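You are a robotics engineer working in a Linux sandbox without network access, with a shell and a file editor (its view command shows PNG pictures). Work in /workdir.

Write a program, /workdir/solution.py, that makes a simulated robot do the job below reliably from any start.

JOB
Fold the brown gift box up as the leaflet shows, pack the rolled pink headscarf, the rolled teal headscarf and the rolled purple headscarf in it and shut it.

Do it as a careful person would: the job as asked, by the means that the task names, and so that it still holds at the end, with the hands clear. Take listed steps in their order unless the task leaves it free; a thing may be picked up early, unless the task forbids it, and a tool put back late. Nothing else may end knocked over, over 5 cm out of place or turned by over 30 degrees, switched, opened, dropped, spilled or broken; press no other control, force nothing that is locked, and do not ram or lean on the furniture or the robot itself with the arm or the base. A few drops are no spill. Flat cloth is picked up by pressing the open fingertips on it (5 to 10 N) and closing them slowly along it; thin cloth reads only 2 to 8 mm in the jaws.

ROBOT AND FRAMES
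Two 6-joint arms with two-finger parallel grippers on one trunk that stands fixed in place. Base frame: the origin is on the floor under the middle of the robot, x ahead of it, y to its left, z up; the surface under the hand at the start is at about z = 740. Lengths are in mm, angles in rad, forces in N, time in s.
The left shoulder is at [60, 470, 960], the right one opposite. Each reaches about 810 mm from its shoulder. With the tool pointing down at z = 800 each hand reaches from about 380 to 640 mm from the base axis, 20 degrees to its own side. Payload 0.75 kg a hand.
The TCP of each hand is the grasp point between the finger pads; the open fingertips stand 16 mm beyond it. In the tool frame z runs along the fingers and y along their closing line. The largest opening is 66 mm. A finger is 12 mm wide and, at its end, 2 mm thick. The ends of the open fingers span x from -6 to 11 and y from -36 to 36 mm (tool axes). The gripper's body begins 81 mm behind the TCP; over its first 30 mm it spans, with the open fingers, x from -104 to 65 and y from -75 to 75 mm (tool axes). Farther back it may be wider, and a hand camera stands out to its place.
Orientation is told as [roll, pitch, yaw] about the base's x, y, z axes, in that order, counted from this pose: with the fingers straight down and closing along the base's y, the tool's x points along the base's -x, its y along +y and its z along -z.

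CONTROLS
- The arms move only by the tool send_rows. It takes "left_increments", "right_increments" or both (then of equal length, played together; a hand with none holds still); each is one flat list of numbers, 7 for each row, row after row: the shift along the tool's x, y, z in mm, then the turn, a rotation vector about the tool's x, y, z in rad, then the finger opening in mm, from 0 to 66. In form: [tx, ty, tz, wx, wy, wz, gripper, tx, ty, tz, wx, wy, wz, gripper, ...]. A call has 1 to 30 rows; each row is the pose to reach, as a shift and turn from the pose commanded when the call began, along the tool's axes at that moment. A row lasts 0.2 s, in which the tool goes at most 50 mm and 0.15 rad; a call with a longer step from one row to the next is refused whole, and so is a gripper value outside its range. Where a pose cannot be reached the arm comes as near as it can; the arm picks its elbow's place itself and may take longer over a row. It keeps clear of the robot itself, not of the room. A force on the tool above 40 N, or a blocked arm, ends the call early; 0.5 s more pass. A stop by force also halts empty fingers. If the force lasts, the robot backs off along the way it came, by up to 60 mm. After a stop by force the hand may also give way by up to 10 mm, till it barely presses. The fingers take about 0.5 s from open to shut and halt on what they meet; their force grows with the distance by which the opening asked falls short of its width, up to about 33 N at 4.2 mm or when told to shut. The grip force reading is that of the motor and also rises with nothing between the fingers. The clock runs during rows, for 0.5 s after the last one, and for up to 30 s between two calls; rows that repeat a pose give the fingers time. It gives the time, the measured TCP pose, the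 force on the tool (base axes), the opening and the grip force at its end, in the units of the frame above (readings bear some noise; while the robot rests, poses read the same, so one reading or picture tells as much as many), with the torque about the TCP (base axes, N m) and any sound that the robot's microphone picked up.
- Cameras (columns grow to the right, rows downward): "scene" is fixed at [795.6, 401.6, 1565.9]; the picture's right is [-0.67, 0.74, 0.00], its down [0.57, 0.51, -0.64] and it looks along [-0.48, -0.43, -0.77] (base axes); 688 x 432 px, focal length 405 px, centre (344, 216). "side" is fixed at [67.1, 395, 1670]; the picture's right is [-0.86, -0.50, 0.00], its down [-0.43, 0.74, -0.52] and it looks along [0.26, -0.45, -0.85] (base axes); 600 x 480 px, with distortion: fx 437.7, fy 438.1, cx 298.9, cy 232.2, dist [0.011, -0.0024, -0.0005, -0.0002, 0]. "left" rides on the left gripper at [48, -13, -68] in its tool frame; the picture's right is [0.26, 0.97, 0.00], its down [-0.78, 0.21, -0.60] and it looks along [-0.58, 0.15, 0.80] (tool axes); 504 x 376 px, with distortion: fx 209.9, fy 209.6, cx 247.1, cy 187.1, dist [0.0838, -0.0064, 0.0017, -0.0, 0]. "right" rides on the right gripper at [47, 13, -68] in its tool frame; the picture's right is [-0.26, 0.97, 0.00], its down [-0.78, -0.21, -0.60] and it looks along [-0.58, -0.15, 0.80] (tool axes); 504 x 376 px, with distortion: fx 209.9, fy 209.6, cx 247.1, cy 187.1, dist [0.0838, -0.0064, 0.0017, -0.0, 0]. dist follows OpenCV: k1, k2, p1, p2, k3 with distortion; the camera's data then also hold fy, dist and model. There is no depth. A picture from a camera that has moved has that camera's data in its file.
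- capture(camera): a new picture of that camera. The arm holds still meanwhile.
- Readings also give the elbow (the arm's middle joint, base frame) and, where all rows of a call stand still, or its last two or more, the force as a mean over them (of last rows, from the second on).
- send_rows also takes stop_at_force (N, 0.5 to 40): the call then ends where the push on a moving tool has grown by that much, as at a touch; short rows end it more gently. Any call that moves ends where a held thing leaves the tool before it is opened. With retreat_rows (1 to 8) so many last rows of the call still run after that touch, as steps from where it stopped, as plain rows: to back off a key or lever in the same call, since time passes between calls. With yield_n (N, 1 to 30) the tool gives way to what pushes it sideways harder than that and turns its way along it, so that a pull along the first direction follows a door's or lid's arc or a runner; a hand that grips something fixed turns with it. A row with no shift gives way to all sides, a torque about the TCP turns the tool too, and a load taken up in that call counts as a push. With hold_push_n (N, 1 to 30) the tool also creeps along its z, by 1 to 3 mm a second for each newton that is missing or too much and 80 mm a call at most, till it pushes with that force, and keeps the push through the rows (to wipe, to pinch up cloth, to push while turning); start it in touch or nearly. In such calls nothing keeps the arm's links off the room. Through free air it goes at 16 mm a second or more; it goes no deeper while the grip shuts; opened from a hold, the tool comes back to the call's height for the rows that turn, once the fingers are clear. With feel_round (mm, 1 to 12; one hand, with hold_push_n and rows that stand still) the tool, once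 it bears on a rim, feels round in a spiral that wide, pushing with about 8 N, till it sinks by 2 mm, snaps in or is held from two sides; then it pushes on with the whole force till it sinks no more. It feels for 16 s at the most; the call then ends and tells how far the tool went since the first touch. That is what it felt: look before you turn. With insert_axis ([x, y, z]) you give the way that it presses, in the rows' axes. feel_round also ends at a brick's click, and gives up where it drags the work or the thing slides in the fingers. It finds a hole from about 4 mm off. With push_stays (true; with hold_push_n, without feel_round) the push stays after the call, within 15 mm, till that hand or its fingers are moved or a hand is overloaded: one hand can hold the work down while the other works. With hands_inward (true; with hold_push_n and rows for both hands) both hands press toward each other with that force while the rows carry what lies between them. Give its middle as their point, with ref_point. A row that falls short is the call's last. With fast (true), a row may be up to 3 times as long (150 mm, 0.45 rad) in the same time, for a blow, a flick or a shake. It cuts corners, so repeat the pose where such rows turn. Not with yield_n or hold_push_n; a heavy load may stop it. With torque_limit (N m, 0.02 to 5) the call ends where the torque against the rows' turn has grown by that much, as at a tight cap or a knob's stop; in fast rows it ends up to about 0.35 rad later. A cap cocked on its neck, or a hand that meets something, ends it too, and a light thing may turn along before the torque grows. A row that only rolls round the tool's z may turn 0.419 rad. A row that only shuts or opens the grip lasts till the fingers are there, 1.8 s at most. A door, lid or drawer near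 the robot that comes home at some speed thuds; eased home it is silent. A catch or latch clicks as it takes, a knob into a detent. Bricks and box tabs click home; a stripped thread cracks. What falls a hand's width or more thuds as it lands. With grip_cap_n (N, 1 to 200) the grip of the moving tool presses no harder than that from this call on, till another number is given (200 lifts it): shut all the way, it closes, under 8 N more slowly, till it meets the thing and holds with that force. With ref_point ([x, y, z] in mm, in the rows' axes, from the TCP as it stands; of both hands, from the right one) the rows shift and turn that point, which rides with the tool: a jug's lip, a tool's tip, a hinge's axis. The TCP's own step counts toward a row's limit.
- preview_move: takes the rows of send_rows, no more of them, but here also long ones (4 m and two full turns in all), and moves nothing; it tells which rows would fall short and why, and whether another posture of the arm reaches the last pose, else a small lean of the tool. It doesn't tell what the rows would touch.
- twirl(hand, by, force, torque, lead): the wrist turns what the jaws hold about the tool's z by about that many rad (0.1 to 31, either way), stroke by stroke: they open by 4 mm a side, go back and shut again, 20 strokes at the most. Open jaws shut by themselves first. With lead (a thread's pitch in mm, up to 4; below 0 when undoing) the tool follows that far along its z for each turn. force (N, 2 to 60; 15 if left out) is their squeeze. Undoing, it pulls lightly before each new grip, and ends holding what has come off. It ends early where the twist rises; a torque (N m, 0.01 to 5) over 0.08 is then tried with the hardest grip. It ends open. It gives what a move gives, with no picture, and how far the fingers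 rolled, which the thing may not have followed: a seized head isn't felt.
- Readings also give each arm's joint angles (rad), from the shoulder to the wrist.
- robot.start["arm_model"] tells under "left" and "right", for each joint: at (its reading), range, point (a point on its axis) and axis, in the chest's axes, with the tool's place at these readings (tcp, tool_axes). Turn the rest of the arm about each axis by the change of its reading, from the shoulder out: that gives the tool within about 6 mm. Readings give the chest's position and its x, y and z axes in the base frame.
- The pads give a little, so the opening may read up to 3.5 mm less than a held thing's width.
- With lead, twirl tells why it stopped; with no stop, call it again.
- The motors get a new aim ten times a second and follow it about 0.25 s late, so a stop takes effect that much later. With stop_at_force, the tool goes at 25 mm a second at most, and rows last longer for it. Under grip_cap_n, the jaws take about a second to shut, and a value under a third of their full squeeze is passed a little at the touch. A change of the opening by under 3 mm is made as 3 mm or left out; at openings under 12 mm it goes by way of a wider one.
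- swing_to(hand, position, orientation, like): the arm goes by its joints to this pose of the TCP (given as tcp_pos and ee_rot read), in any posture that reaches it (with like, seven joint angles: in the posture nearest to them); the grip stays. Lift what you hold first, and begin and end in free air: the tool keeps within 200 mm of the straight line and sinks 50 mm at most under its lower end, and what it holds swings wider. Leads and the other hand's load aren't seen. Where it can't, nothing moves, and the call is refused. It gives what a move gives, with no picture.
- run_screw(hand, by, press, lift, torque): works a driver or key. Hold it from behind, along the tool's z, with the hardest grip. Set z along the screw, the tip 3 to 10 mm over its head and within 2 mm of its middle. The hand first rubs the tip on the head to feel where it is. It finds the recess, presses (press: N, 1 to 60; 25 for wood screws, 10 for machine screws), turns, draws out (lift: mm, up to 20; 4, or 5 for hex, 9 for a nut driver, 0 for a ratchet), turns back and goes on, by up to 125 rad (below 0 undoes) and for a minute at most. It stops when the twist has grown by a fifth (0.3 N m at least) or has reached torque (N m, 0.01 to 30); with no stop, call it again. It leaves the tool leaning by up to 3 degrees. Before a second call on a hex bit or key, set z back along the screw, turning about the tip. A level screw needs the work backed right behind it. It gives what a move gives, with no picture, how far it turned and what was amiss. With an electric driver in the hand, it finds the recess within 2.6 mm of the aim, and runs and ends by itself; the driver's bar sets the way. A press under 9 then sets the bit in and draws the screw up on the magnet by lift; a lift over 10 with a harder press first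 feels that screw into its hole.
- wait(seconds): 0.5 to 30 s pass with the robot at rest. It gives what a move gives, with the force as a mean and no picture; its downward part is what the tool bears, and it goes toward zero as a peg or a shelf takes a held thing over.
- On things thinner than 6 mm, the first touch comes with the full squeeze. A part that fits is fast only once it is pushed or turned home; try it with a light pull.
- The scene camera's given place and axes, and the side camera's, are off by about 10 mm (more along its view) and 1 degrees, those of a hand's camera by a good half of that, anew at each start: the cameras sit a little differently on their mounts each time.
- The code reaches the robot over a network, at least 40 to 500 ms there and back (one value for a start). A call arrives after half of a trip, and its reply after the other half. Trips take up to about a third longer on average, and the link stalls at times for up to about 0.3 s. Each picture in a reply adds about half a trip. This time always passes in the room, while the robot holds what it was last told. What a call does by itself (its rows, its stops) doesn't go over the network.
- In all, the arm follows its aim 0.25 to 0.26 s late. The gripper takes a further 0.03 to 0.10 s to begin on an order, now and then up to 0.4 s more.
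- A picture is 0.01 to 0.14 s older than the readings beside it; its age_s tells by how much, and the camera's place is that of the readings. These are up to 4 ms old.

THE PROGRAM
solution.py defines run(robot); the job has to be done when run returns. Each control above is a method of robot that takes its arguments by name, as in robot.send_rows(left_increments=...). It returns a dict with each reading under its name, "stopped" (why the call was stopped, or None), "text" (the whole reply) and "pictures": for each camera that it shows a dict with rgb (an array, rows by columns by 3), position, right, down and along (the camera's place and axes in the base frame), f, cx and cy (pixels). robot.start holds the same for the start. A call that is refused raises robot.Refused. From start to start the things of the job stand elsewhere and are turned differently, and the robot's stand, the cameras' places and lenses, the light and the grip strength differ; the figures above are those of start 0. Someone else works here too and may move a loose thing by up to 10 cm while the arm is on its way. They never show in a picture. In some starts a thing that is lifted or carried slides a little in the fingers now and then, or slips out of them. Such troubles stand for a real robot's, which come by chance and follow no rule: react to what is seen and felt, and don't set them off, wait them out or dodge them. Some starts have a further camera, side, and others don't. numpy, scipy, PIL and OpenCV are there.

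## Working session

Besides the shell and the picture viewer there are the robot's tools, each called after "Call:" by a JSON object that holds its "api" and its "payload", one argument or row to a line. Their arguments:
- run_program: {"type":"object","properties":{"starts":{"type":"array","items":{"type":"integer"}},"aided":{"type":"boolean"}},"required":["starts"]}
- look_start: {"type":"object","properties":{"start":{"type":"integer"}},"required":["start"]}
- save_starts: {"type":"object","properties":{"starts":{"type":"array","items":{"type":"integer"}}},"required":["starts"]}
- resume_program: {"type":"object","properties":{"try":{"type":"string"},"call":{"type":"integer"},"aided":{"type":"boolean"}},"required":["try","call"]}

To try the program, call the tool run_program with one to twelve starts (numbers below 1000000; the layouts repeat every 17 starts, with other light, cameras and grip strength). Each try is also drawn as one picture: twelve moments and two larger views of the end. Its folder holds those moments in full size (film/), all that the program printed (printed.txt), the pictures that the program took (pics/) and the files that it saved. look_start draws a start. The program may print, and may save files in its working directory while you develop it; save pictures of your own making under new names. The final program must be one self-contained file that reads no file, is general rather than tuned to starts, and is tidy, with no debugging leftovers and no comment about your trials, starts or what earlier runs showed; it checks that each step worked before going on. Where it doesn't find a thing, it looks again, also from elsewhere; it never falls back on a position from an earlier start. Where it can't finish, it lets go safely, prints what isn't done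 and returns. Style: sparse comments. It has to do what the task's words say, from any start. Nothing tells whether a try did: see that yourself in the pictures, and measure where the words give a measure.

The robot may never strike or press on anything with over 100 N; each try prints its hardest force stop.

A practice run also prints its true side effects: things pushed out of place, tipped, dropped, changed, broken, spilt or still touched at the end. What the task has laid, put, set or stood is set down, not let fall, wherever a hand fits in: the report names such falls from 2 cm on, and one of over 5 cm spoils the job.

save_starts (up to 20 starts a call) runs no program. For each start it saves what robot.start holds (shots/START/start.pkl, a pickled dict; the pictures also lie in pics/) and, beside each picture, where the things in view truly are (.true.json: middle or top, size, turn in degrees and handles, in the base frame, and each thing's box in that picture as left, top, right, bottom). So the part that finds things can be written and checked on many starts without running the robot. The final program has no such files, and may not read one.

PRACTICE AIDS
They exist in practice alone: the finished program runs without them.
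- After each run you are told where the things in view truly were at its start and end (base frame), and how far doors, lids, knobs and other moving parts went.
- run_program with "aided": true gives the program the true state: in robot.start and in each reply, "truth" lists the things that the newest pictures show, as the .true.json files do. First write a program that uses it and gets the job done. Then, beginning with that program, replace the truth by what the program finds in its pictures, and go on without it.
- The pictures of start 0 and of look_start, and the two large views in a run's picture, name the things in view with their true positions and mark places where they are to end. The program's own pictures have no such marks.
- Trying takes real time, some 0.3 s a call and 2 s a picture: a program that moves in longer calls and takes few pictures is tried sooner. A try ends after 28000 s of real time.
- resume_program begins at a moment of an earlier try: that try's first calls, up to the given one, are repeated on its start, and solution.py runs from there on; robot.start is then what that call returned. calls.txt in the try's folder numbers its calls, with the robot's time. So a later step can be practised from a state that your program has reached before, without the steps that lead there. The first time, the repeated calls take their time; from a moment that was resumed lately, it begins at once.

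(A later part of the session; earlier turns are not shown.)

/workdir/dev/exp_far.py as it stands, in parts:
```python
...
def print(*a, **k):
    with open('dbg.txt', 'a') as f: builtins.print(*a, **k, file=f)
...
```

View /workdir/runs/076_start114/film.png

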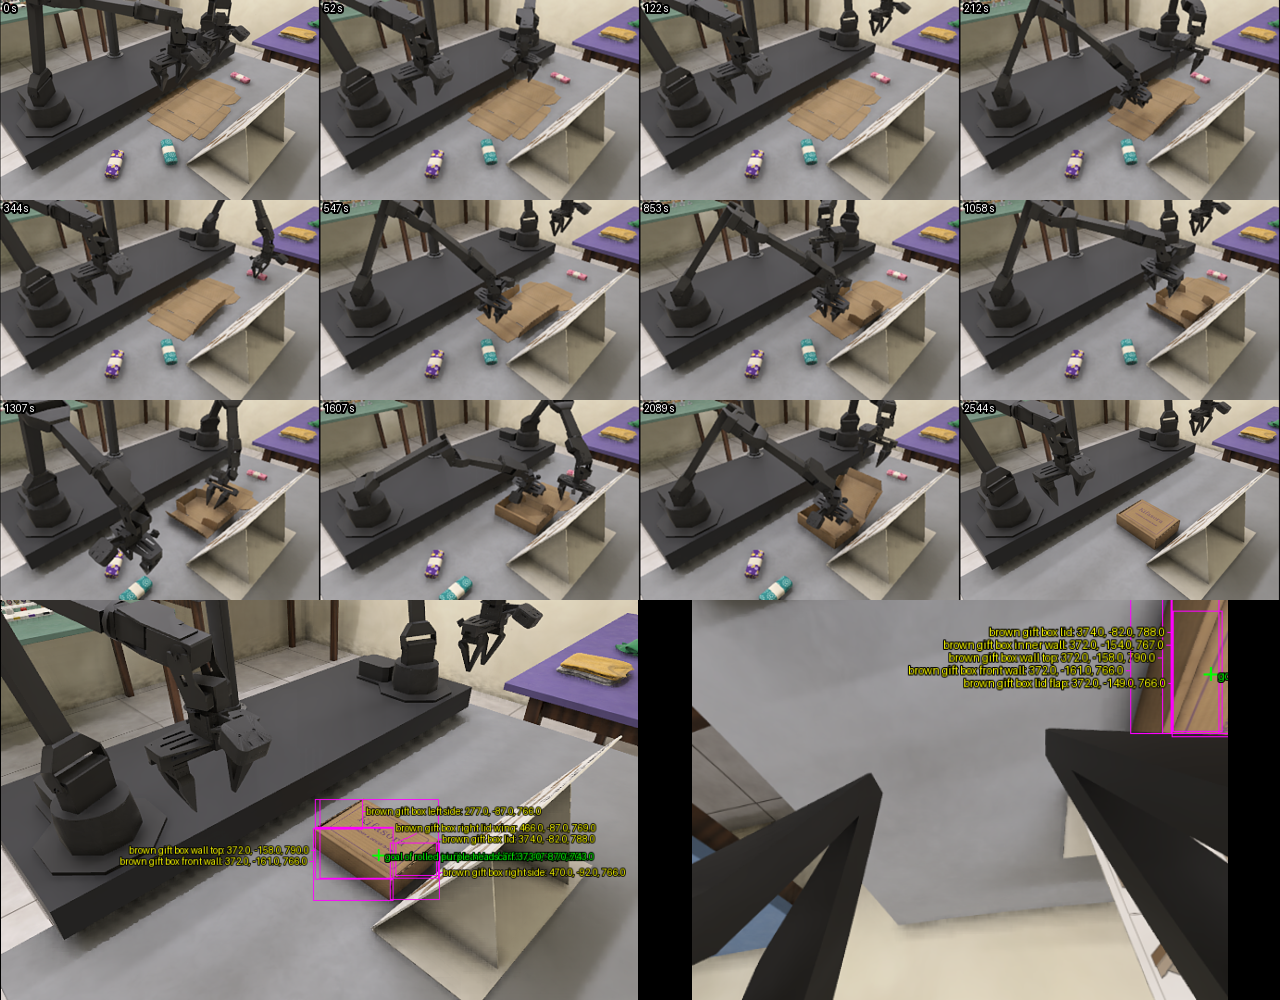

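View /workdir/runs/076_start84/film.png

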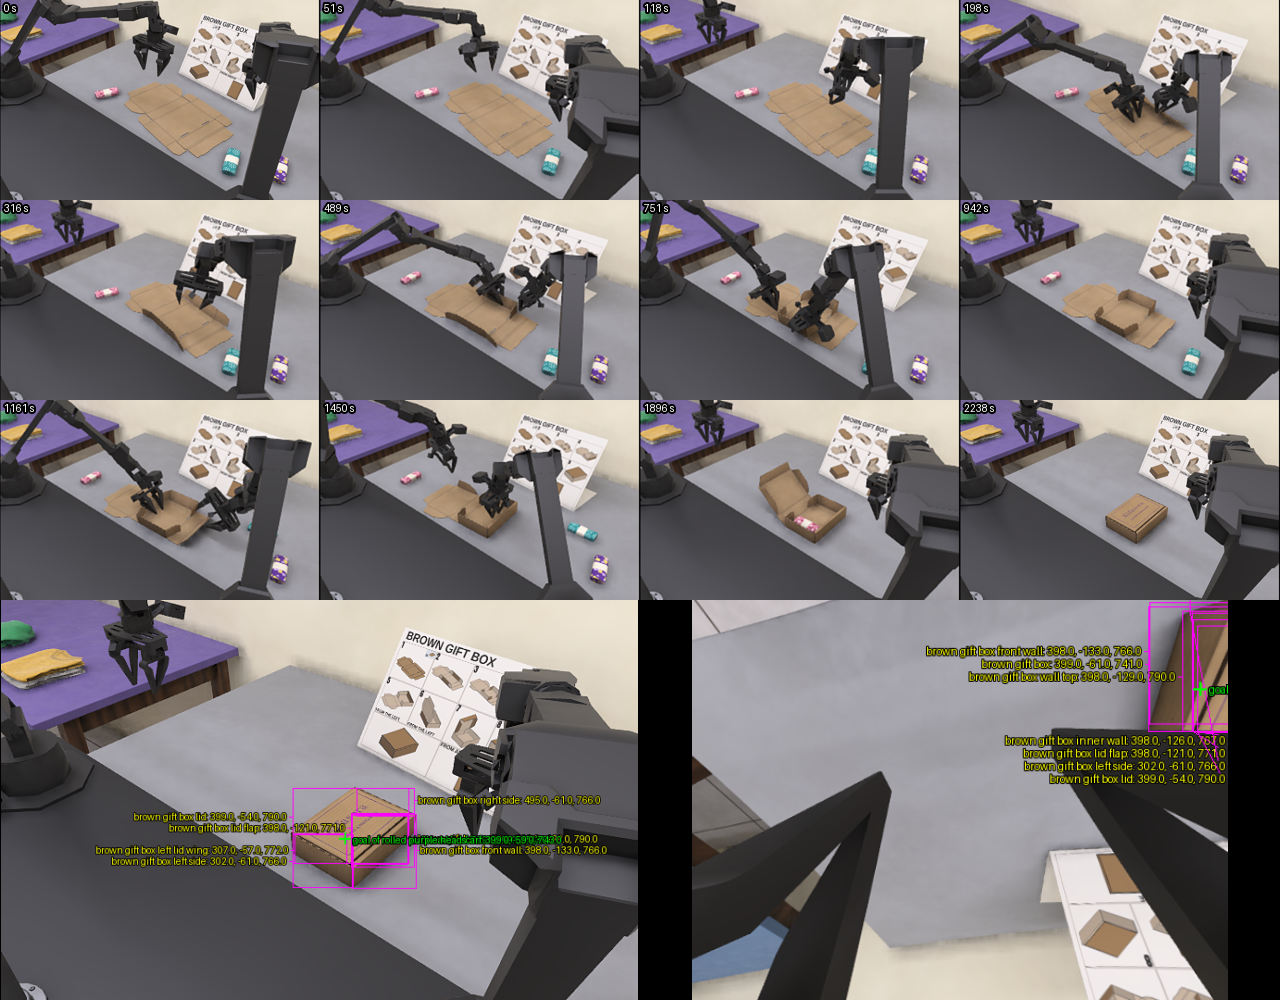

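```bash
cd /workdir
cat dev/mont.py; for s in 114 84 92 93; do echo "== $s"; ls runs/076_start$s/pics | grep png | tail -45 | tr '\n' ' '; echo; done
```

```text
import sys,glob
from PIL import Image,ImageDraw
# mont.py cols scale files...
c=int(sys.argv[1]);s=float(sys.argv[2]);fs=sys.argv[3:]
ims=[Image.open(f).convert('RGB') for f in fs]
w=int(max(i.size[0] for i in ims)*s);h=int(max(i.size[1] for i in ims)*s)
M=Image.new('RGB',(w*c,h*((len(ims)+c-1)//c)))
for j,(im,f) in enumerate(zip(ims,fs)):
    im=im.resize((int(im.size[0]*s),int(im.size[1]*s)),Image.LANCZOS)
    ImageDraw.Draw(im).text((3,3),f.split('/')[-1][:-4],fill=(255,255,0))
    M.paste(im,((j%c)*w,(j//c)*h))
M.save('/tmp/m.png')
== 114
619_right.png 638_left.png 642_right.png 647_left.png 650_right.png 667_left.png 671_right.png 675_left.png 679_right.png 682_left.png 685_left.png 688_left.png 693_right.png 696_right.png 699_right.png 702_right.png 706_right.png 719_right.png 722_left.png 735_right.png 738_right.png 813_left.png 817_right.png 822_left.png 826_right.png 845_left.png 849_right.png 853_left.png 858_right.png 878_left.png 882_right.png 886_left.png 890_right.png 904_left.png 907_left.png 927_left.png 930_right.png 933_left.png 936_right.png 961_left.png 965_right.png 969_left.png 973_right.png 987_left.png 990_left.png 
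== 84
606_left.png 609_right.png 611_right.png 624_right.png 627_left.png 639_right.png 642_right.png 650_left.png 654_right.png 658_left.png 662_left.png 742_left.png 746_right.png 750_left.png 754_right.png 769_left.png 772_left.png 793_left.png 796_right.png 799_left.png 803_right.png 823_left.png 827_right.png 831_left.png 834_left.png 851_right.png 854_right.png 878_left.png 882_right.png 886_left.png 891_right.png 904_left.png 907_left.png 922_left.png 926_right.png 930_left.png 933_right.png 953_left.png 956_left.png 970_left.png 975_right.png 979_left.png 983_left.png 986_left.png 989_left.png 
== 92
689_left.png 692_left.png 714_left.png 717_right.png 720_left.png 723_right.png 742_left.png 746_right.png 751_left.png 754_left.png 768_right.png 771_right.png 797_left.png 801_right.png 805_left.png 809_right.png 824_left.png 827_left.png 845_left.png 849_right.png 853_left.png 856_right.png 876_left.png 879_left.png 893_left.png 898_right.png 903_left.png 906_left.png 908_left.png 927_left.png 931_right.png 935_left.png 940_right.png 944_left.png 947_right.png 950_right.png 953_right.png 972_right.png 975_right.png 979_left.png 983_right.png 988_left.png 991_right.png 994_right.png 997_right.png 
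== 93
707_left.png 710_right.png 714_left.png 717_right.png 737_left.png 741_right.png 745_left.png 749_left.png 765_right.png 768_right.png 793_left.png 797_right.png 801_left.png 805_right.png 816_left.png 819_left.png 827_left.png 831_right.png 835_left.png 838_right.png 851_left.png 854_left.png 869_left.png 873_right.png 877_left.png 880_right.png 899_left.png 902_left.png 917_left.png 922_right.png 926_left.png 929_left.png 932_left.png 935_left.png 938_left.png 941_left.png 944_left.png 961_left.png 965_right.png 969_left.png 973_right.png 977_left.png 980_right.png 983_right.png 985_right.png 
```

```bash
cd /workdir; grep -n "^def \|^class \|    def " solution.py | tail -60; grep -nE "open\(|import |start [0-9]+|trial|debug|TODO|truth" solution.py
```

```text
1793:    def lock(self, hand, spot, lean, flip):
1811:    def plan_seat(self, hand, spot, lean, flip):
1822:    def seat(self, hand, spot, lean, flip):
1847:def on_card(box, name, x, y, R, finger=0, width=0.0):
1853:class Closer(Folder):
1856:    def swung(self, angle):
1861:    def lid_poses(self, lean, flip, angles):
1871:    def lid_moves(self, angles):
1874:    def wing_poses(self, R, angles):
1882:    def hoist(self, R):
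1895:    def push_lid(self, how, top):
1904:    def plan_back(self):
1915:    def raise_back(self):
1931:    def backing_poses(self, lean, flip):
1937:    def tuck_poses(self, box, lean, flip):
1947:    def plan_close(self):
1958:    def nudge(self, hand, way, step=8):
1962:    def bring_over(self, how):
1978:    def bear_down(self, poses, widths):
1990:    def tucked(self):
1993:    def tuck(self, how, lowering):
2020:    def closed(self):
2024:    def close(self):
2051:def grasp_pose(scarf, lean, roll, flip, skew=0, floor=0.0):
2061:def hover(pose):
2066:class Packer(Closer):
2067:    def in_box(self, scarf):
2071:    def floor(self, scarf):
2074:    def inside(self, name):
2077:    def packed(self, name):
2083:    def seek(self, name):
2097:    def close_look(self, point, name):
2105:    def top_views(self):
2115:    def plan_carry(self, name, targets, skews=(0,)):
2140:    def carry(self, name, targets, skews=(0,)):
2177:    def lay(self, hand, pose):
2190:    def still_there(self, hand, name):
2197:    def still_held(self, hand):
2203:    def set_aside(self, name, taken):
2221:    def pack(self, name):
2236:    def look_inside(self):
2243:    def shut(self):
2258:class Step:
2268:    def area(self, box):
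2274:class Job(Packer):
2275:    def steps(self):
2276:        def crease(title, name, top, least, *where, plan=self.plan_sweep, act=self.sweep):
2279:        def ear(title, name, zone):
2282:        def scarf(name):
2304:    def borne(self, step, box):
2309:    def rim_free(self, name, box):
2316:    def merit(self, step, box):
2326:    def best_place(self, step):
2341:    def clear(self, points):
2349:    def place(self, step):
2367:    def attempt(self, title, act):
2376:    def insist(self, title, act):
2380:    def work(self, step):
2381:        def act():
2395:def run(robot):
2:import re
3:from dataclasses import dataclass
4:from functools import partial
5:from itertools import product
6:from typing import Callable
8:import cv2
9:import numpy as np
10:from scipy.ndimage import binary_closing, map_coordinates
11:from scipy.optimize import least_squares
12:from scipy.spatial import cKDTree
13:from scipy.spatial.transform import Rotation
```

```bash
cd /workdir; sed -n 2066,2408p solution.py; for s in 114 84 92 93; do echo "== $s"; ls runs/076_start$s/pics | grep png | sort -n | tail -28 | tr '\n' ' '; echo; done
```

```text
class Packer(Closer):
    def in_box(self, scarf):
        """A roll's points in the box's own frame."""
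        return (scarf.points() - self.box.at(0, 0, 0)) @ self.box.R

    def floor(self, scarf):
        return CARD * (np.linalg.norm(self.box.points() - scarf.middle, axis=1).min() < 16)

    def inside(self, name):
        return bool(self.scarves.get(name)) and (np.abs(self.in_box(self.scarves[name]).mean(0)[:2]) < (90, 65)).all()

    def packed(self, name):
        if not self.inside(name):
            return False
        x, y, _ = self.in_box(self.scarves[name]).T
        return np.abs(x).max() < 85 and -56 < y.min() and y.max() < 70

    def seek(self, name):
        """Looks for a roll over both halves of the table, in the box and with the fixed cameras; then closer, where its colour shows."""
        self.scarves[name] = None
        for look in [partial(self.overview, h) for h in self.hands] + [self.top_views, self.fixed_views]:
            views = look()
            scarf = find_scarf(views, name)
            if not scarf and (point := glimpse(views, name)) is not None:
                scarf = self.close_look(point, name)
            if scarf:
                self.scarves[name] = scarf
                return
            self.park(*self.hands)
        raise Failed(f"the {name} headscarf is not in sight")

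    def close_look(self, point, name):
        hand = self.left if point[1] > 0 else self.right
        for way in rad(np.array([0, -90, 90, 180])) * hand.side:
            choices = [look_pose(hand, point, slanted(way, rad(tilt)), -rot_z(way)[:, 0], distance)
                       for distance in (310, 250) for tilt in (10, 0, 22, -12)]
            if scarf := find_scarf([v for v in [self.look(hand, choices)] if v], name):
                return scarf

    def top_views(self):
        point = self.box.at(0, 5, 15)
        for hand in (self.right, self.left):
            way = self.box.yaw - hand.side * np.pi / 2
            choices = [look_pose(hand, point, slanted(way, rad(tilt)), -rot_z(way)[:, 0], distance)
                       for tilt in (8, 16, 26) for distance in (260, 300)]
            if view := self.look(hand, choices):
                return [view]
        return []

    def plan_carry(self, name, targets, skews=(0,)):
        """The best grasp that takes a roll to one of the targets (cost, roll as it is to lie)."""
        scarf, options = self.scarves[name], []
        others = [s.points() for n, s in self.scarves.items() if s and n != name]
        avoid = np.vstack([p[p[:, 2] > TABLE + 9] for p in [self.box.points()] + others])
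        floor, snug = self.floor(scarf), lambda gap: 12 + gap
        width, card = (48, snug) if self.inside(name) else (56, card_room)
        for hand, *how in product(self.hands, (0, 12, -12, 24, -24, 36, -36), (0, 7, -7, 14, -14), (1, -1), skews):
            take = grasp_pose(scarf, *how, floor)
            options.append(Move(hand, [hover(take), take], width, np.abs(how) @ (1 / 8, 1 / 2.5, 0, 1 / 3), how))
        best = -99, None, None
        for take in self.rate(options, avoid, card)[:40]:
            if worth(take.room) - take.cost < best[0]:
                break
            puts = []
            for (cost, target), half in product(targets, (0, np.pi)):
                put = grasp_pose(Scarf(target.x, target.y, target.yaw + half), *take.how[:3], floor=self.floor(target) + 1)
                puts.append(Move(take.hand, [raised(put, 80), put], 44, cost, target))
            for put in self.rate(puts, avoid, snug)[:1]:
                if (score := worth(min(take.room, put.room)) - take.cost - put.cost) > best[0]:
                    best = score, take, put
        if not best[1]:
            raise Failed(f"no grasp for the {name} headscarf")
        return best

    def carry(self, name, targets, skews=(0,)):
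        for _ in range(5):
            if not self.scarves.get(name):
                self.seek(name)
            known, (_, take, put) = self.scarves[name], self.plan_carry(name, targets, skews)
            hand = take.hand
            self.make_room(take)
            self.go(hand, take.poses[0], 66)
            self.play({hand: [(hand.goal, 66)] * 2})
            seen = self.scarves[name] = find_scarf([self.picture(hand)], name)
            if seen and np.linalg.norm(seen.middle - known.middle) < 12 and abs(wrap(seen.yaw - known.yaw, np.pi)) < 0.2:
                break
        else:
            raise Failed(f"the {name} headscarf keeps moving")
        seen.yaw = known.yaw + wrap(seen.yaw - known.yaw, np.pi)
        pose = grasp_pose(seen, *take.how, self.floor(seen))
        self.slide(hand, raised(pose, 32), 48 if self.inside(name) else 58 if self.floor(seen) else 64, step=15)
        self.settle(hand, within=2)
        self.still_there(hand, name)
        self.slide(hand, pose, step=6)
        # Tilted jaws keep their lower finger on the table, or the upper one would ride up over the roll.
        self.follow(hand, [pose] * 6, 0, push=-UP * abs(take.how[1]) / 3.5, grip_cap_n=14)
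        self.scarves[name], hand.laden = None, True
        try:
            self.slide(hand, raised(pose, 8), step=4)
            self.still_held(hand)
            self.slide(hand, raised(pose, 40), step=10)
            self.make_room(put)
            self.lay(hand, put.poses[1])
        except Failed:
            self.still_held(hand)
            self.slide(hand, raised(hand.pose(), 30), step=10)
            self.lay(hand, raised(pose, 1))
            raise
        self.scarves[name] = put.how
        self.scarves[name] = find_scarf([v for v in [self.look(hand, [hover(put.poses[1])], 8)] if v], name)

    def lay(self, hand, pose):
        self.still_held(hand)
        self.go(hand, raised(pose, 80))
        self.still_held(hand)
        self.settle(hand, within=3, tries=2)
        self.slide(hand, raised(pose, 30), step=12)
        self.settle(hand, within=2)
        self.still_held(hand)
        self.slide(hand, pose, step=5)
        self.follow(hand, [pose] * 3, 46.5, grip_cap_n=200)
        hand.laden = False
        self.slide(hand, raised(pose, 80), step=10)

    def still_there(self, hand, name):
        view, points = self.picture(hand), self.scarves[name].at(Scarf.SKIN[np.abs(Scarf.SKIN[:, 1]) > 20] * (0.6, 0.8, 0) + 20 * UP)
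        points = points[view.clear(view.project(points))]
        if len(points) > 5 and view.seen(view.colour(HUES[name]), points).mean() < 0.15:
            self.scarves[name] = None
            raise Failed(f"the {name} headscarf has moved")

    def still_held(self, hand):
        if hand.width < 25 or not hand.laden:
            hand.laden = False
            self.play({hand: [(hand.goal, max(hand.width, 44))] * 2}, grip_cap_n=200)
            raise Failed("the headscarf is not in the fingers")

    def set_aside(self, name, taken):
        """Lays a roll on the nearest bare piece of table that is well clear of the given points."""
        scarf, spots = self.scarves[name], []
        taken = np.vstack([taken, self.box.points()] + [s.points() for n, s in self.scarves.items() if s and n != name])
        near = cKDTree(taken[:, :2])
        for x, y, yaw in product(range(300, 541, 30), range(-520, 521, 20), (0, np.pi / 2)):
            spot = Scarf(x, y, yaw)
            points = spot.points()
            if (near.query(points[:, :2])[0].min() > 45 and self.leaflet_gap(points) > 70
                    and self.on_table(spot.at(Scarf.SKIN * (2, 1.4, 0)))):
                spots.append((np.linalg.norm(spot.middle - scarf.middle) / 40 + abs(x - 390) / 60, spot))
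        spots = sorted(spots, key=lambda s: s[0])[:12]
        try:
            self.plan_carry(name, spots)
        except Failed:
            self.scarves[name] = self.close_look(scarf.middle, name)
        self.carry(name, spots, (0, 12, -12, 24, -24))

    def pack(self, name):
        if not self.scarves.get(name):
            self.seek(name)
        if self.packed(name):
            return
        others = [self.in_box(s)[:, 0].mean() for n, s in self.scarves.items() if n != name and self.inside(n)]
        free = [x for x in SLOTS if all(abs(x - other) > 27 for other in others)] or [0.0]
        targets = [(6 * (x == 0), Scarf(*self.box.at(x, 5, 0)[:2], self.box.yaw)) for x in free]
        try:
            self.plan_carry(name, targets)
        except Failed:
            self.set_aside(name, self.scarves[name].points())
        self.carry(name, targets)
        self.look_inside()

    def look_inside(self):
        views = self.top_views()
        for name, known in self.scarves.items():
            seen = find_scarf(views, name)
            if seen or known and np.linalg.norm(self.in_box(known).mean(0)) < 90:
                self.scarves[name] = seen

    def shut(self):
        """Rolls that have slid forward would be under the flap, so they are laid right first."""
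        if self.rest("back") < 125:
            if self.setbacks:
                self.look_inside()
            for name in [*HUES] * 2:
                self.attempt(f"laying the {name} headscarf right", partial(self.pack, name))
            if not all(map(self.inside, HUES)):
                raise Failed("a headscarf is not in the box")
        self.close()


# ---------------------------------------------------------------- the job

@dataclass
class Step:
    title: str
    panel: str
    plan: Callable
    act: Callable
    done: Callable
    zone: tuple
    enough: float
    wish: tuple = (396, -25)

    def area(self, box):
        """Points on the piece of table that the hands work over."""
        x0, x1, y0, y1 = self.zone
        return box.at(np.array(list(product(np.linspace(x0, x1, 9), np.linspace(y0, y1, 9), (0,)))))


class Job(Packer):
    def steps(self):
        def crease(title, name, top, least, *where, plan=self.plan_sweep, act=self.sweep):
            return Step(title, name, lambda: plan(name, top), lambda: act(name, top), lambda: self.rest(name) > least, *where)

        def ear(title, name, zone):
            return crease(title, name, 158, 68, zone, 3, plan=self.plan_ear, act=self.ear)

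        def scarf(name):
            return Step(f"packing the {name} headscarf", "base", None, lambda: self.pack(name), lambda: self.packed(name), None, 0)

        return [
            crease("raising the far side", "side+", 151, 76, (-40, 185, -70, 70), 6, (370, -25)),
            crease("raising the near side", "side-", 151, 76, (-185, 40, -70, 70), 6),
            ear("folding in the far front ear", "front ear+", (-40, 125, -150, 20)),
            ear("folding in the far back ear", "back ear+", (-40, 125, -20, 150)),
            ear("folding in the near front ear", "front ear-", (-165, 40, -150, 20)),
            ear("folding in the near back ear", "back ear-", (-165, 40, -20, 150)),
            crease("creasing the wall top", "top", 108, 45, (-70, 70, -240, 0), -4),
            Step("rolling the front wall in", "front", self.plan_roll, self.roll,
                 lambda: self.locked, (-70, 70, -290, 50), 2),
            crease("folding in the far wing", "wing+", 176, 80, (-40, 172, 160, 240), 6, (385, -60)),
            crease("folding in the near wing", "wing-", 176, 80, (-175, 40, 160, 240), 6, (396, -60)),
            crease("creasing the flap", "flap", 98, 36, (-70, 70, 150, 350), 6, (390, -60)),
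            Step("raising the back wall", "lid", self.plan_back, self.raise_back, lambda: self.rest("back") > 28,
                 (-150, 130, -180, 430), 7, (380, -60)),
            *map(scarf, HUES),
            Step("shutting the lid", "lid", None, self.shut, self.closed, None, 0),
        ]

    def borne(self, step, box):
        """Whether the table lies under the base, and under the fingers that are to take a panel up."""
        points = box.points(["base", step.panel])
        return self.on_table(points[points[:, 2] < TABLE + 9] - (10, 0, 0))

    def rim_free(self, name, box):
        if "side" not in name and "wing" not in name:
            return True
        crease = Crease(box, name)
        rim = np.array([crease.at(crease.width, 0, 0.6 * side * min(crease.half, 50)) for side in (-1, 1)])
        return any(p[0] > 234 and self.leaflet_gap(p[None] + 30 * crease.out) > 0 for p in rim)

    def merit(self, step, box):
        """How well a step can be done with the box in some place, if the scarves are out of the way."""
        known, self.box, self.scarves = (self.box, self.scarves), box, {}
        try:
            return step.plan()[0] - 10 * (not self.borne(step, box))
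        except Failed:
            return -20
        finally:
            self.box, self.scarves = known

    def best_place(self, step):
        places = []
        for x, y, yaw in product(range(272, 441, 6), range(-145, 176, 20), range(-24, 25, 4)):
            cost = np.linalg.norm((x - step.wish[0], 0.35 * (y - step.wish[1]), 2.5 * yaw))
            places.append((cost + 0.1 * np.hypot(x - self.box.x, y - self.box.y), x, y, rad(yaw)))
        tried = []
        for cost, *place in sorted(places):
            box = Box(*place, self.box.angles)
            if (self.rim_free(step.panel, box) and self.leaflet_gap(box.points()) > 6 and self.borne(step, box)
                    and all(np.linalg.norm((place - vec(b.x, b.y, b.yaw)) * (1, 0.35, 140)) > 7 + len(tried) / 2 for _, b in tried)):
                tried.append((self.merit(step, box) - cost / 60, box))
                if tried[-1][0] > step.enough + 1 or len(tried) > 24:
                    break
        return max(tried, key=lambda t: t[0], default=(-20, None))

    def clear(self, points):
        """Moves the scarves that lie near the points out of all the steps' way."""
        near = cKDTree(points[:, :2])
        for name, scarf in self.scarves.items():
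            if scarf and near.query(scarf.points()[:, :2])[0].min() < 22:
                later = [s.area(Box(*s.wish, 0)) for s in self.steps() if s.zone and not s.done()]
                self.set_aside(name, np.vstack([points] + later))

    def place(self, step):
        """Drags the box to where both hands have room for a step."""
        for name in HUES:
            if not self.scarves[name]:
                self.attempt("looking round", partial(self.seek, name))
        for attempt in range(3):
            merit = self.merit(step, self.box)
            if merit >= step.enough - attempt:
                break
            better, target = self.best_place(step)
            if better < merit + 0.5 + attempt:
                break
            track = self.track(target)
            self.clear(np.vstack([b.points() for b in track[::3] + track[-1:]]))
            self.drag(track, self.standing())
            self.locate("base")
        self.clear(step.area(self.box))

    def attempt(self, title, act):
        try:
            act()
            return True
        except (Failed, self.robot.Refused, ValueError, cv2.error) as trouble:
            print(f"{title}: {trouble}")
            self.withdraw()
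            return False

    def insist(self, title, act):
        if not any(self.attempt(title, act) for _ in range(3)):
            raise Failed(f"{title} failed")

    def work(self, step):
        def act():
            if step.plan:
                self.place(step)
            step.act()

        for attempt in range(12):
            self.setbacks = attempt
            self.attempt(step.title, act)
            self.insist("looking at the box", lambda: self.locate(step.panel))
            if step.done():
                return
        raise Failed(f"{step.title} failed")


def run(robot):
    job = Job(robot)
    steps = job.steps()
    try:
        job.insist("looking at the table", job.survey)
        while steps:
            job.work(steps[0])
            del steps[0]
        print("The box is folded, packed and shut.")
    except Failed as trouble:
        print(f"Stopped, as {trouble}. Not done: {', '.join(step.title for step in steps)}.")
    job.withdraw()
    for hand in job.hands:
        job.attempt("taking the hands away", lambda: job.park(hand))
== 114
1219_right.png 1236_right.png 1239_right.png 1243_left.png 1247_right.png 1251_left.png 1255_right.png 1258_left.png 1261_left.png 1264_left.png 1269_right.png 1272_right.png 1275_right.png 1278_right.png 1280_right.png 1295_right.png 1298_right.png 1302_left.png 1306_right.png 1310_left.png 1313_right.png 1334_right.png 1337_right.png 1353_right.png 1356_right.png 1365_left.png 1369_right.png 1373_left.png 
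== 84
1063_left.png 1066_left.png 1069_left.png 1074_right.png 1077_right.png 1080_right.png 1083_right.png 1086_right.png 1102_right.png 1105_right.png 1109_left.png 1113_right.png 1117_left.png 1120_right.png 1122_right.png 1140_right.png 1143_right.png 1147_left.png 1152_right.png 1156_left.png 1159_right.png 1179_right.png 1182_right.png 1197_right.png 1200_right.png 1211_left.png 1216_right.png 1220_left.png 
== 92
950_right.png 953_right.png 972_right.png 975_right.png 979_left.png 983_right.png 988_left.png 991_right.png 994_right.png 997_right.png 1014_right.png 1017_right.png 1021_left.png 1025_right.png 1029_left.png 1032_right.png 1055_left.png 1059_right.png 1063_left.png 1067_right.png 1070_right.png 1087_right.png 1091_right.png 1118_right.png 1121_right.png 1132_left.png 1136_right.png 1140_left.png 
== 93
965_right.png 969_left.png 973_right.png 977_left.png 980_right.png 983_right.png 985_right.png 1001_right.png 1004_right.png 1008_left.png 1012_right.png 1016_left.png 1019_right.png 1022_right.png 1024_right.png 1040_right.png 1043_right.png 1048_left.png 1052_right.png 1056_left.png 1059_right.png 1076_right.png 1079_right.png 1099_right.png 1102_right.png 1111_left.png 1115_right.png 1119_left.png 
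```

```bash
cd /workdir; R=runs/076_start; python3 dev/mont.py 4 0.7 ${R}114/pics/{1313_right,1334_right,1337_right,1356_right}.png ${R}84/pics/{1159_right,1179_right,1182_right,1200_right}.png ${R}92/pics/{1070_right,1087_right,1091_right,1121_right}.png ${R}93/pics/{1059_right,1076_right,1079_right,1102_right}.png; cp /tmp/m.png /tmp/inside076.png; python3 dev/mont.py 4 0.55 $(for s in 114 83 84 86 87 88 90 92 93 98; do ls ${R}$s/film/11_*; done); cp /tmp/m.png /tmp/ends076.png
```

```text
(no output)
```

View /tmp/inside076.png

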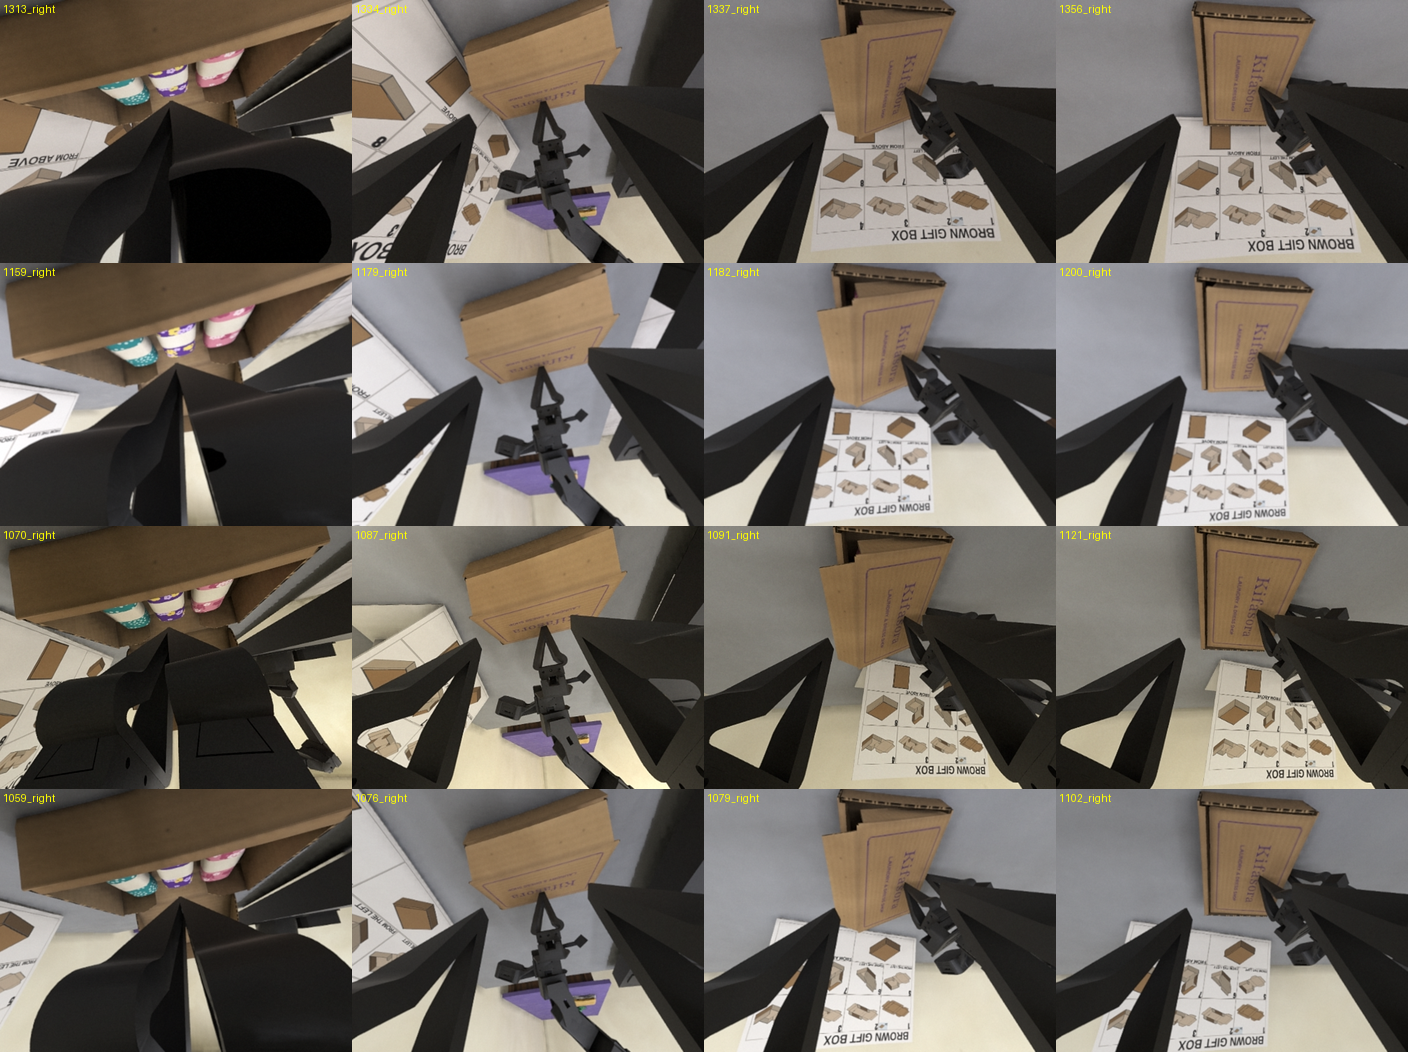

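View /tmp/ends076.png

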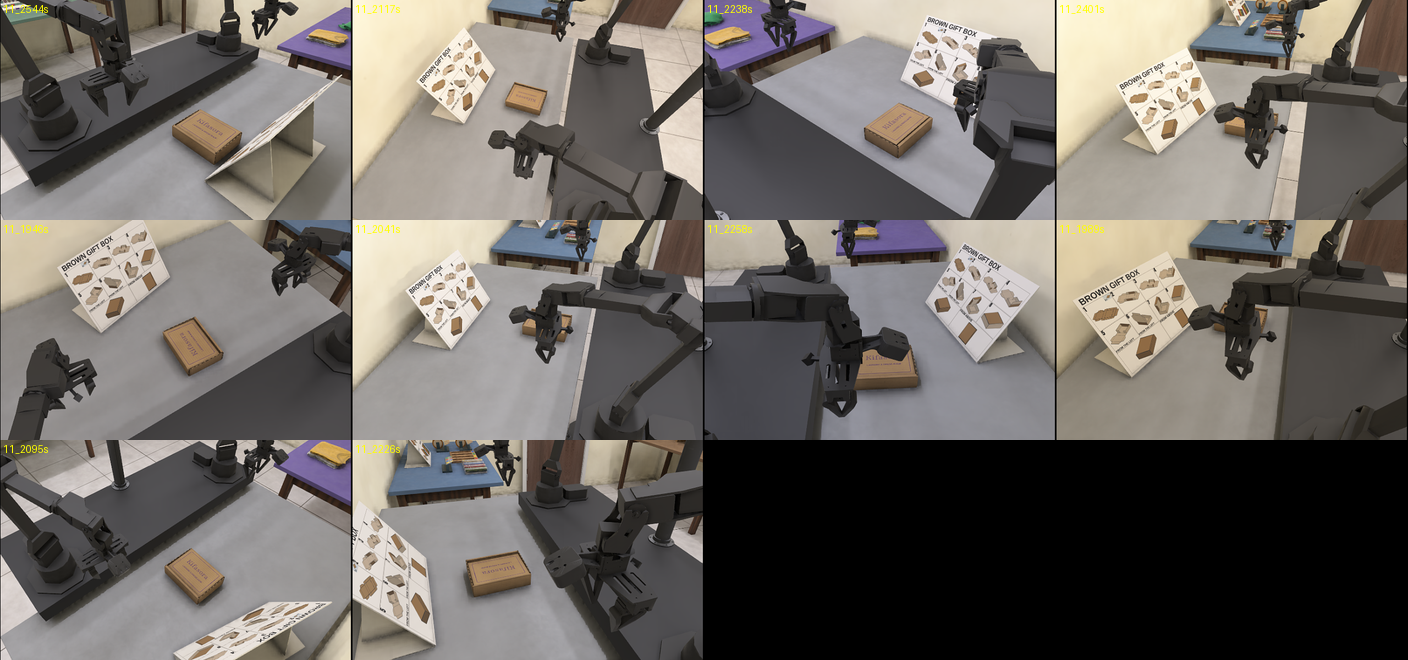

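```bash
cd /workdir; head -c 600 runs/076_start87/calls.txt; echo; for s in 84 87 90; do echo "== $s"; grep -n "grip_cap_n" runs/076_start$s/calls.txt | cut -c1-170 | head -30; done
```

```text
1 3.2 s send_rows
2 7.4 s send_rows
3 7.5 s capture
4 7.7 s capture
5 10.5 s send_rows
6 11.5 s send_rows
7 11.6 s capture
8 14.1 s send_rows
9 15.1 s send_rows
10 15.2 s capture
11 17.6 s send_rows
12 18.6 s send_rows
13 18.9 s capture
14 23.7 s send_rows
15 24.8 s send_rows
16 24.9 s capture
17 27.3 s send_rows
18 28.3 s send_rows
19 28.4 s capture
20 30.9 s send_rows
21 31.9 s send_rows
22 32.0 s capture
23 38.6 s send_rows
24 45.2 s send_rows
25 47.0 s send_rows
26 48.0 s send_rows
27 48.2 s capture
28 49.5 s send_rows
29 53.1 s send_rows
30 54.0 s send_rows
31 54.1 s capture
32 55.4 s sen
== 84
== 87
== 90
```

```bash
cd /workdir; python3 - <<'E'
import glob,os,re
import numpy as np, cv2
for s in (84,87,90):
    fs=sorted(glob.glob(f'runs/076_start{s}/pics/*.png'),key=lambda f:int(os.path.basename(f).split('_')[0]))
    out=[]
    for f in fs:
        if 'scene' in f or 'side' in f: continue
        im=cv2.imread(f); h=cv2.cvtColor(im,cv2.COLOR_BGR2HSV)
        m=(h[...,1]>80)&(h[...,2]>70)&(h[...,0]>75)&(h[...,0]<176)
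        a=m[60:260,130:380].mean()
        if a>0.035: out.append(f"{os.path.basename(f)[:-4]}:{a:.2f}")
    print(s,' '.join(out))
E
```

```text
84 026_right:0.04 202_left:0.06 204_left:0.12 220_left:0.06 609_right:0.07 611_right:0.12 624_right:0.06 796_right:0.05 983_left:0.06 986_left:0.06 989_left:0.13 1022_left:0.06 1025_left:0.13 1040_left:0.06 1045_right:0.04 1049_left:0.04 1057_left:0.05 1060_right:0.05 1083_right:0.08 1086_right:0.14 1102_right:0.07 1105_right:0.06 1109_left:0.06 1113_right:0.05 1117_left:0.07 1120_right:0.05 1122_right:0.09 1140_right:0.16 1143_right:0.09 1147_left:0.08 1152_right:0.07 1156_left:0.10
87 420_right:0.06 422_right:0.15 435_right:0.07 796_left:0.04 826_left:0.05 895_left:0.05 930_right:0.06 933_right:0.07 935_right:0.15 951_right:0.08 954_right:0.06 963_right:0.05 970_right:0.04 973_right:0.12 992_right:0.14 995_right:0.08 999_left:0.05 1003_right:0.07 1007_left:0.05
90 097_right:0.06 100_right:0.11 128_right:0.08 131_right:0.09 135_right:0.14 152_right:0.06 156_right:0.05 158_right:0.11 171_right:0.07 970_left:0.07 973_left:0.06 980_left:0.15 999_left:0.06 1007_left:0.04 1015_left:0.05 1018_right:0.10 1021_right:0.08 1025_right:0.14 1041_right:0.08 1044_right:0.07 1048_left:0.06 1052_right:0.05 1056_left:0.07 1059_right:0.05 1062_right:0.05 1065_right:0.11 1080_right:0.14 1083_right:0.10 1087_left:0.07 1091_right:0.07 1095_left:0.09
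```

```bash
cd /workdir; R=runs/076_start; ls ${R}84/pics | grep png | sort -n | awk -F_ '$1>=983 && $1<=1045' | tr '\n' ' '; echo; ls ${R}87/pics | grep png | sort -n | awk -F_ '$1>=790 && $1<=860' | tr '\n' ' '; echo; ls ${R}90/pics | grep png | sort -n | awk -F_ '$1>=95 && $1<=175' | tr '\n' ' '; echo
python3 dev/mont.py 6 0.5 $(ls ${R}84/pics/*.png | awk -F/ '{split($NF,a,"_"); if(a[1]+0>=986&&a[1]+0<=1025)print a[1]+0,$0}' | sort -n | cut -d' ' -f2) $(ls ${R}87/pics/*.png | awk -F/ '{split($NF,a,"_"); if(a[1]+0>=790&&a[1]+0<=845)print a[1]+0,$0}' | sort -n | cut -d' ' -f2) $(ls ${R}90/pics/*.png | awk -F/ '{split($NF,a,"_"); if(a[1]+0>=97&&a[1]+0<=135)print a[1]+0,$0}' | sort -n | cut -d' ' -f2)
```

```text
983_left.png 986_left.png 989_left.png 1002_left.png 1006_right.png 1010_left.png 1013_left.png 1016_left.png 1019_left.png 1022_left.png 1025_left.png 1040_left.png 1045_right.png 
790_left.png 796_left.png 810_left.png 814_right.png 818_left.png 821_left.png 826_left.png 839_left.png 842_right.png 
097_right.png 100_right.png 114_left.png 119_right.png 124_left.png 128_right.png 131_right.png 135_right.png 152_right.png 156_right.png 158_right.png 171_right.png 175_right.png 
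```

View /tmp/m.png

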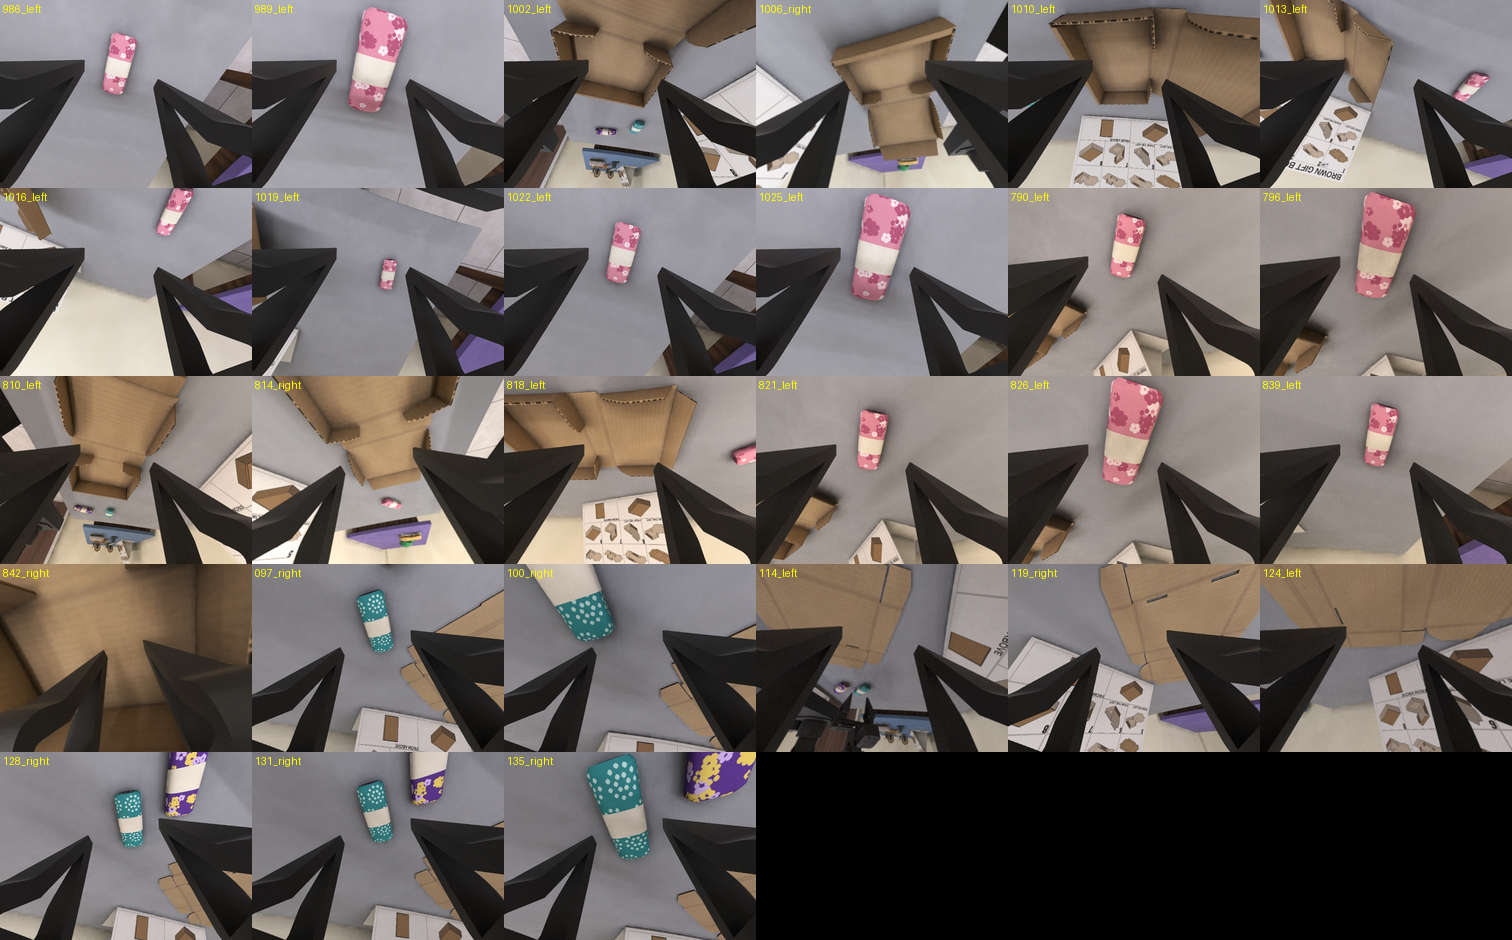

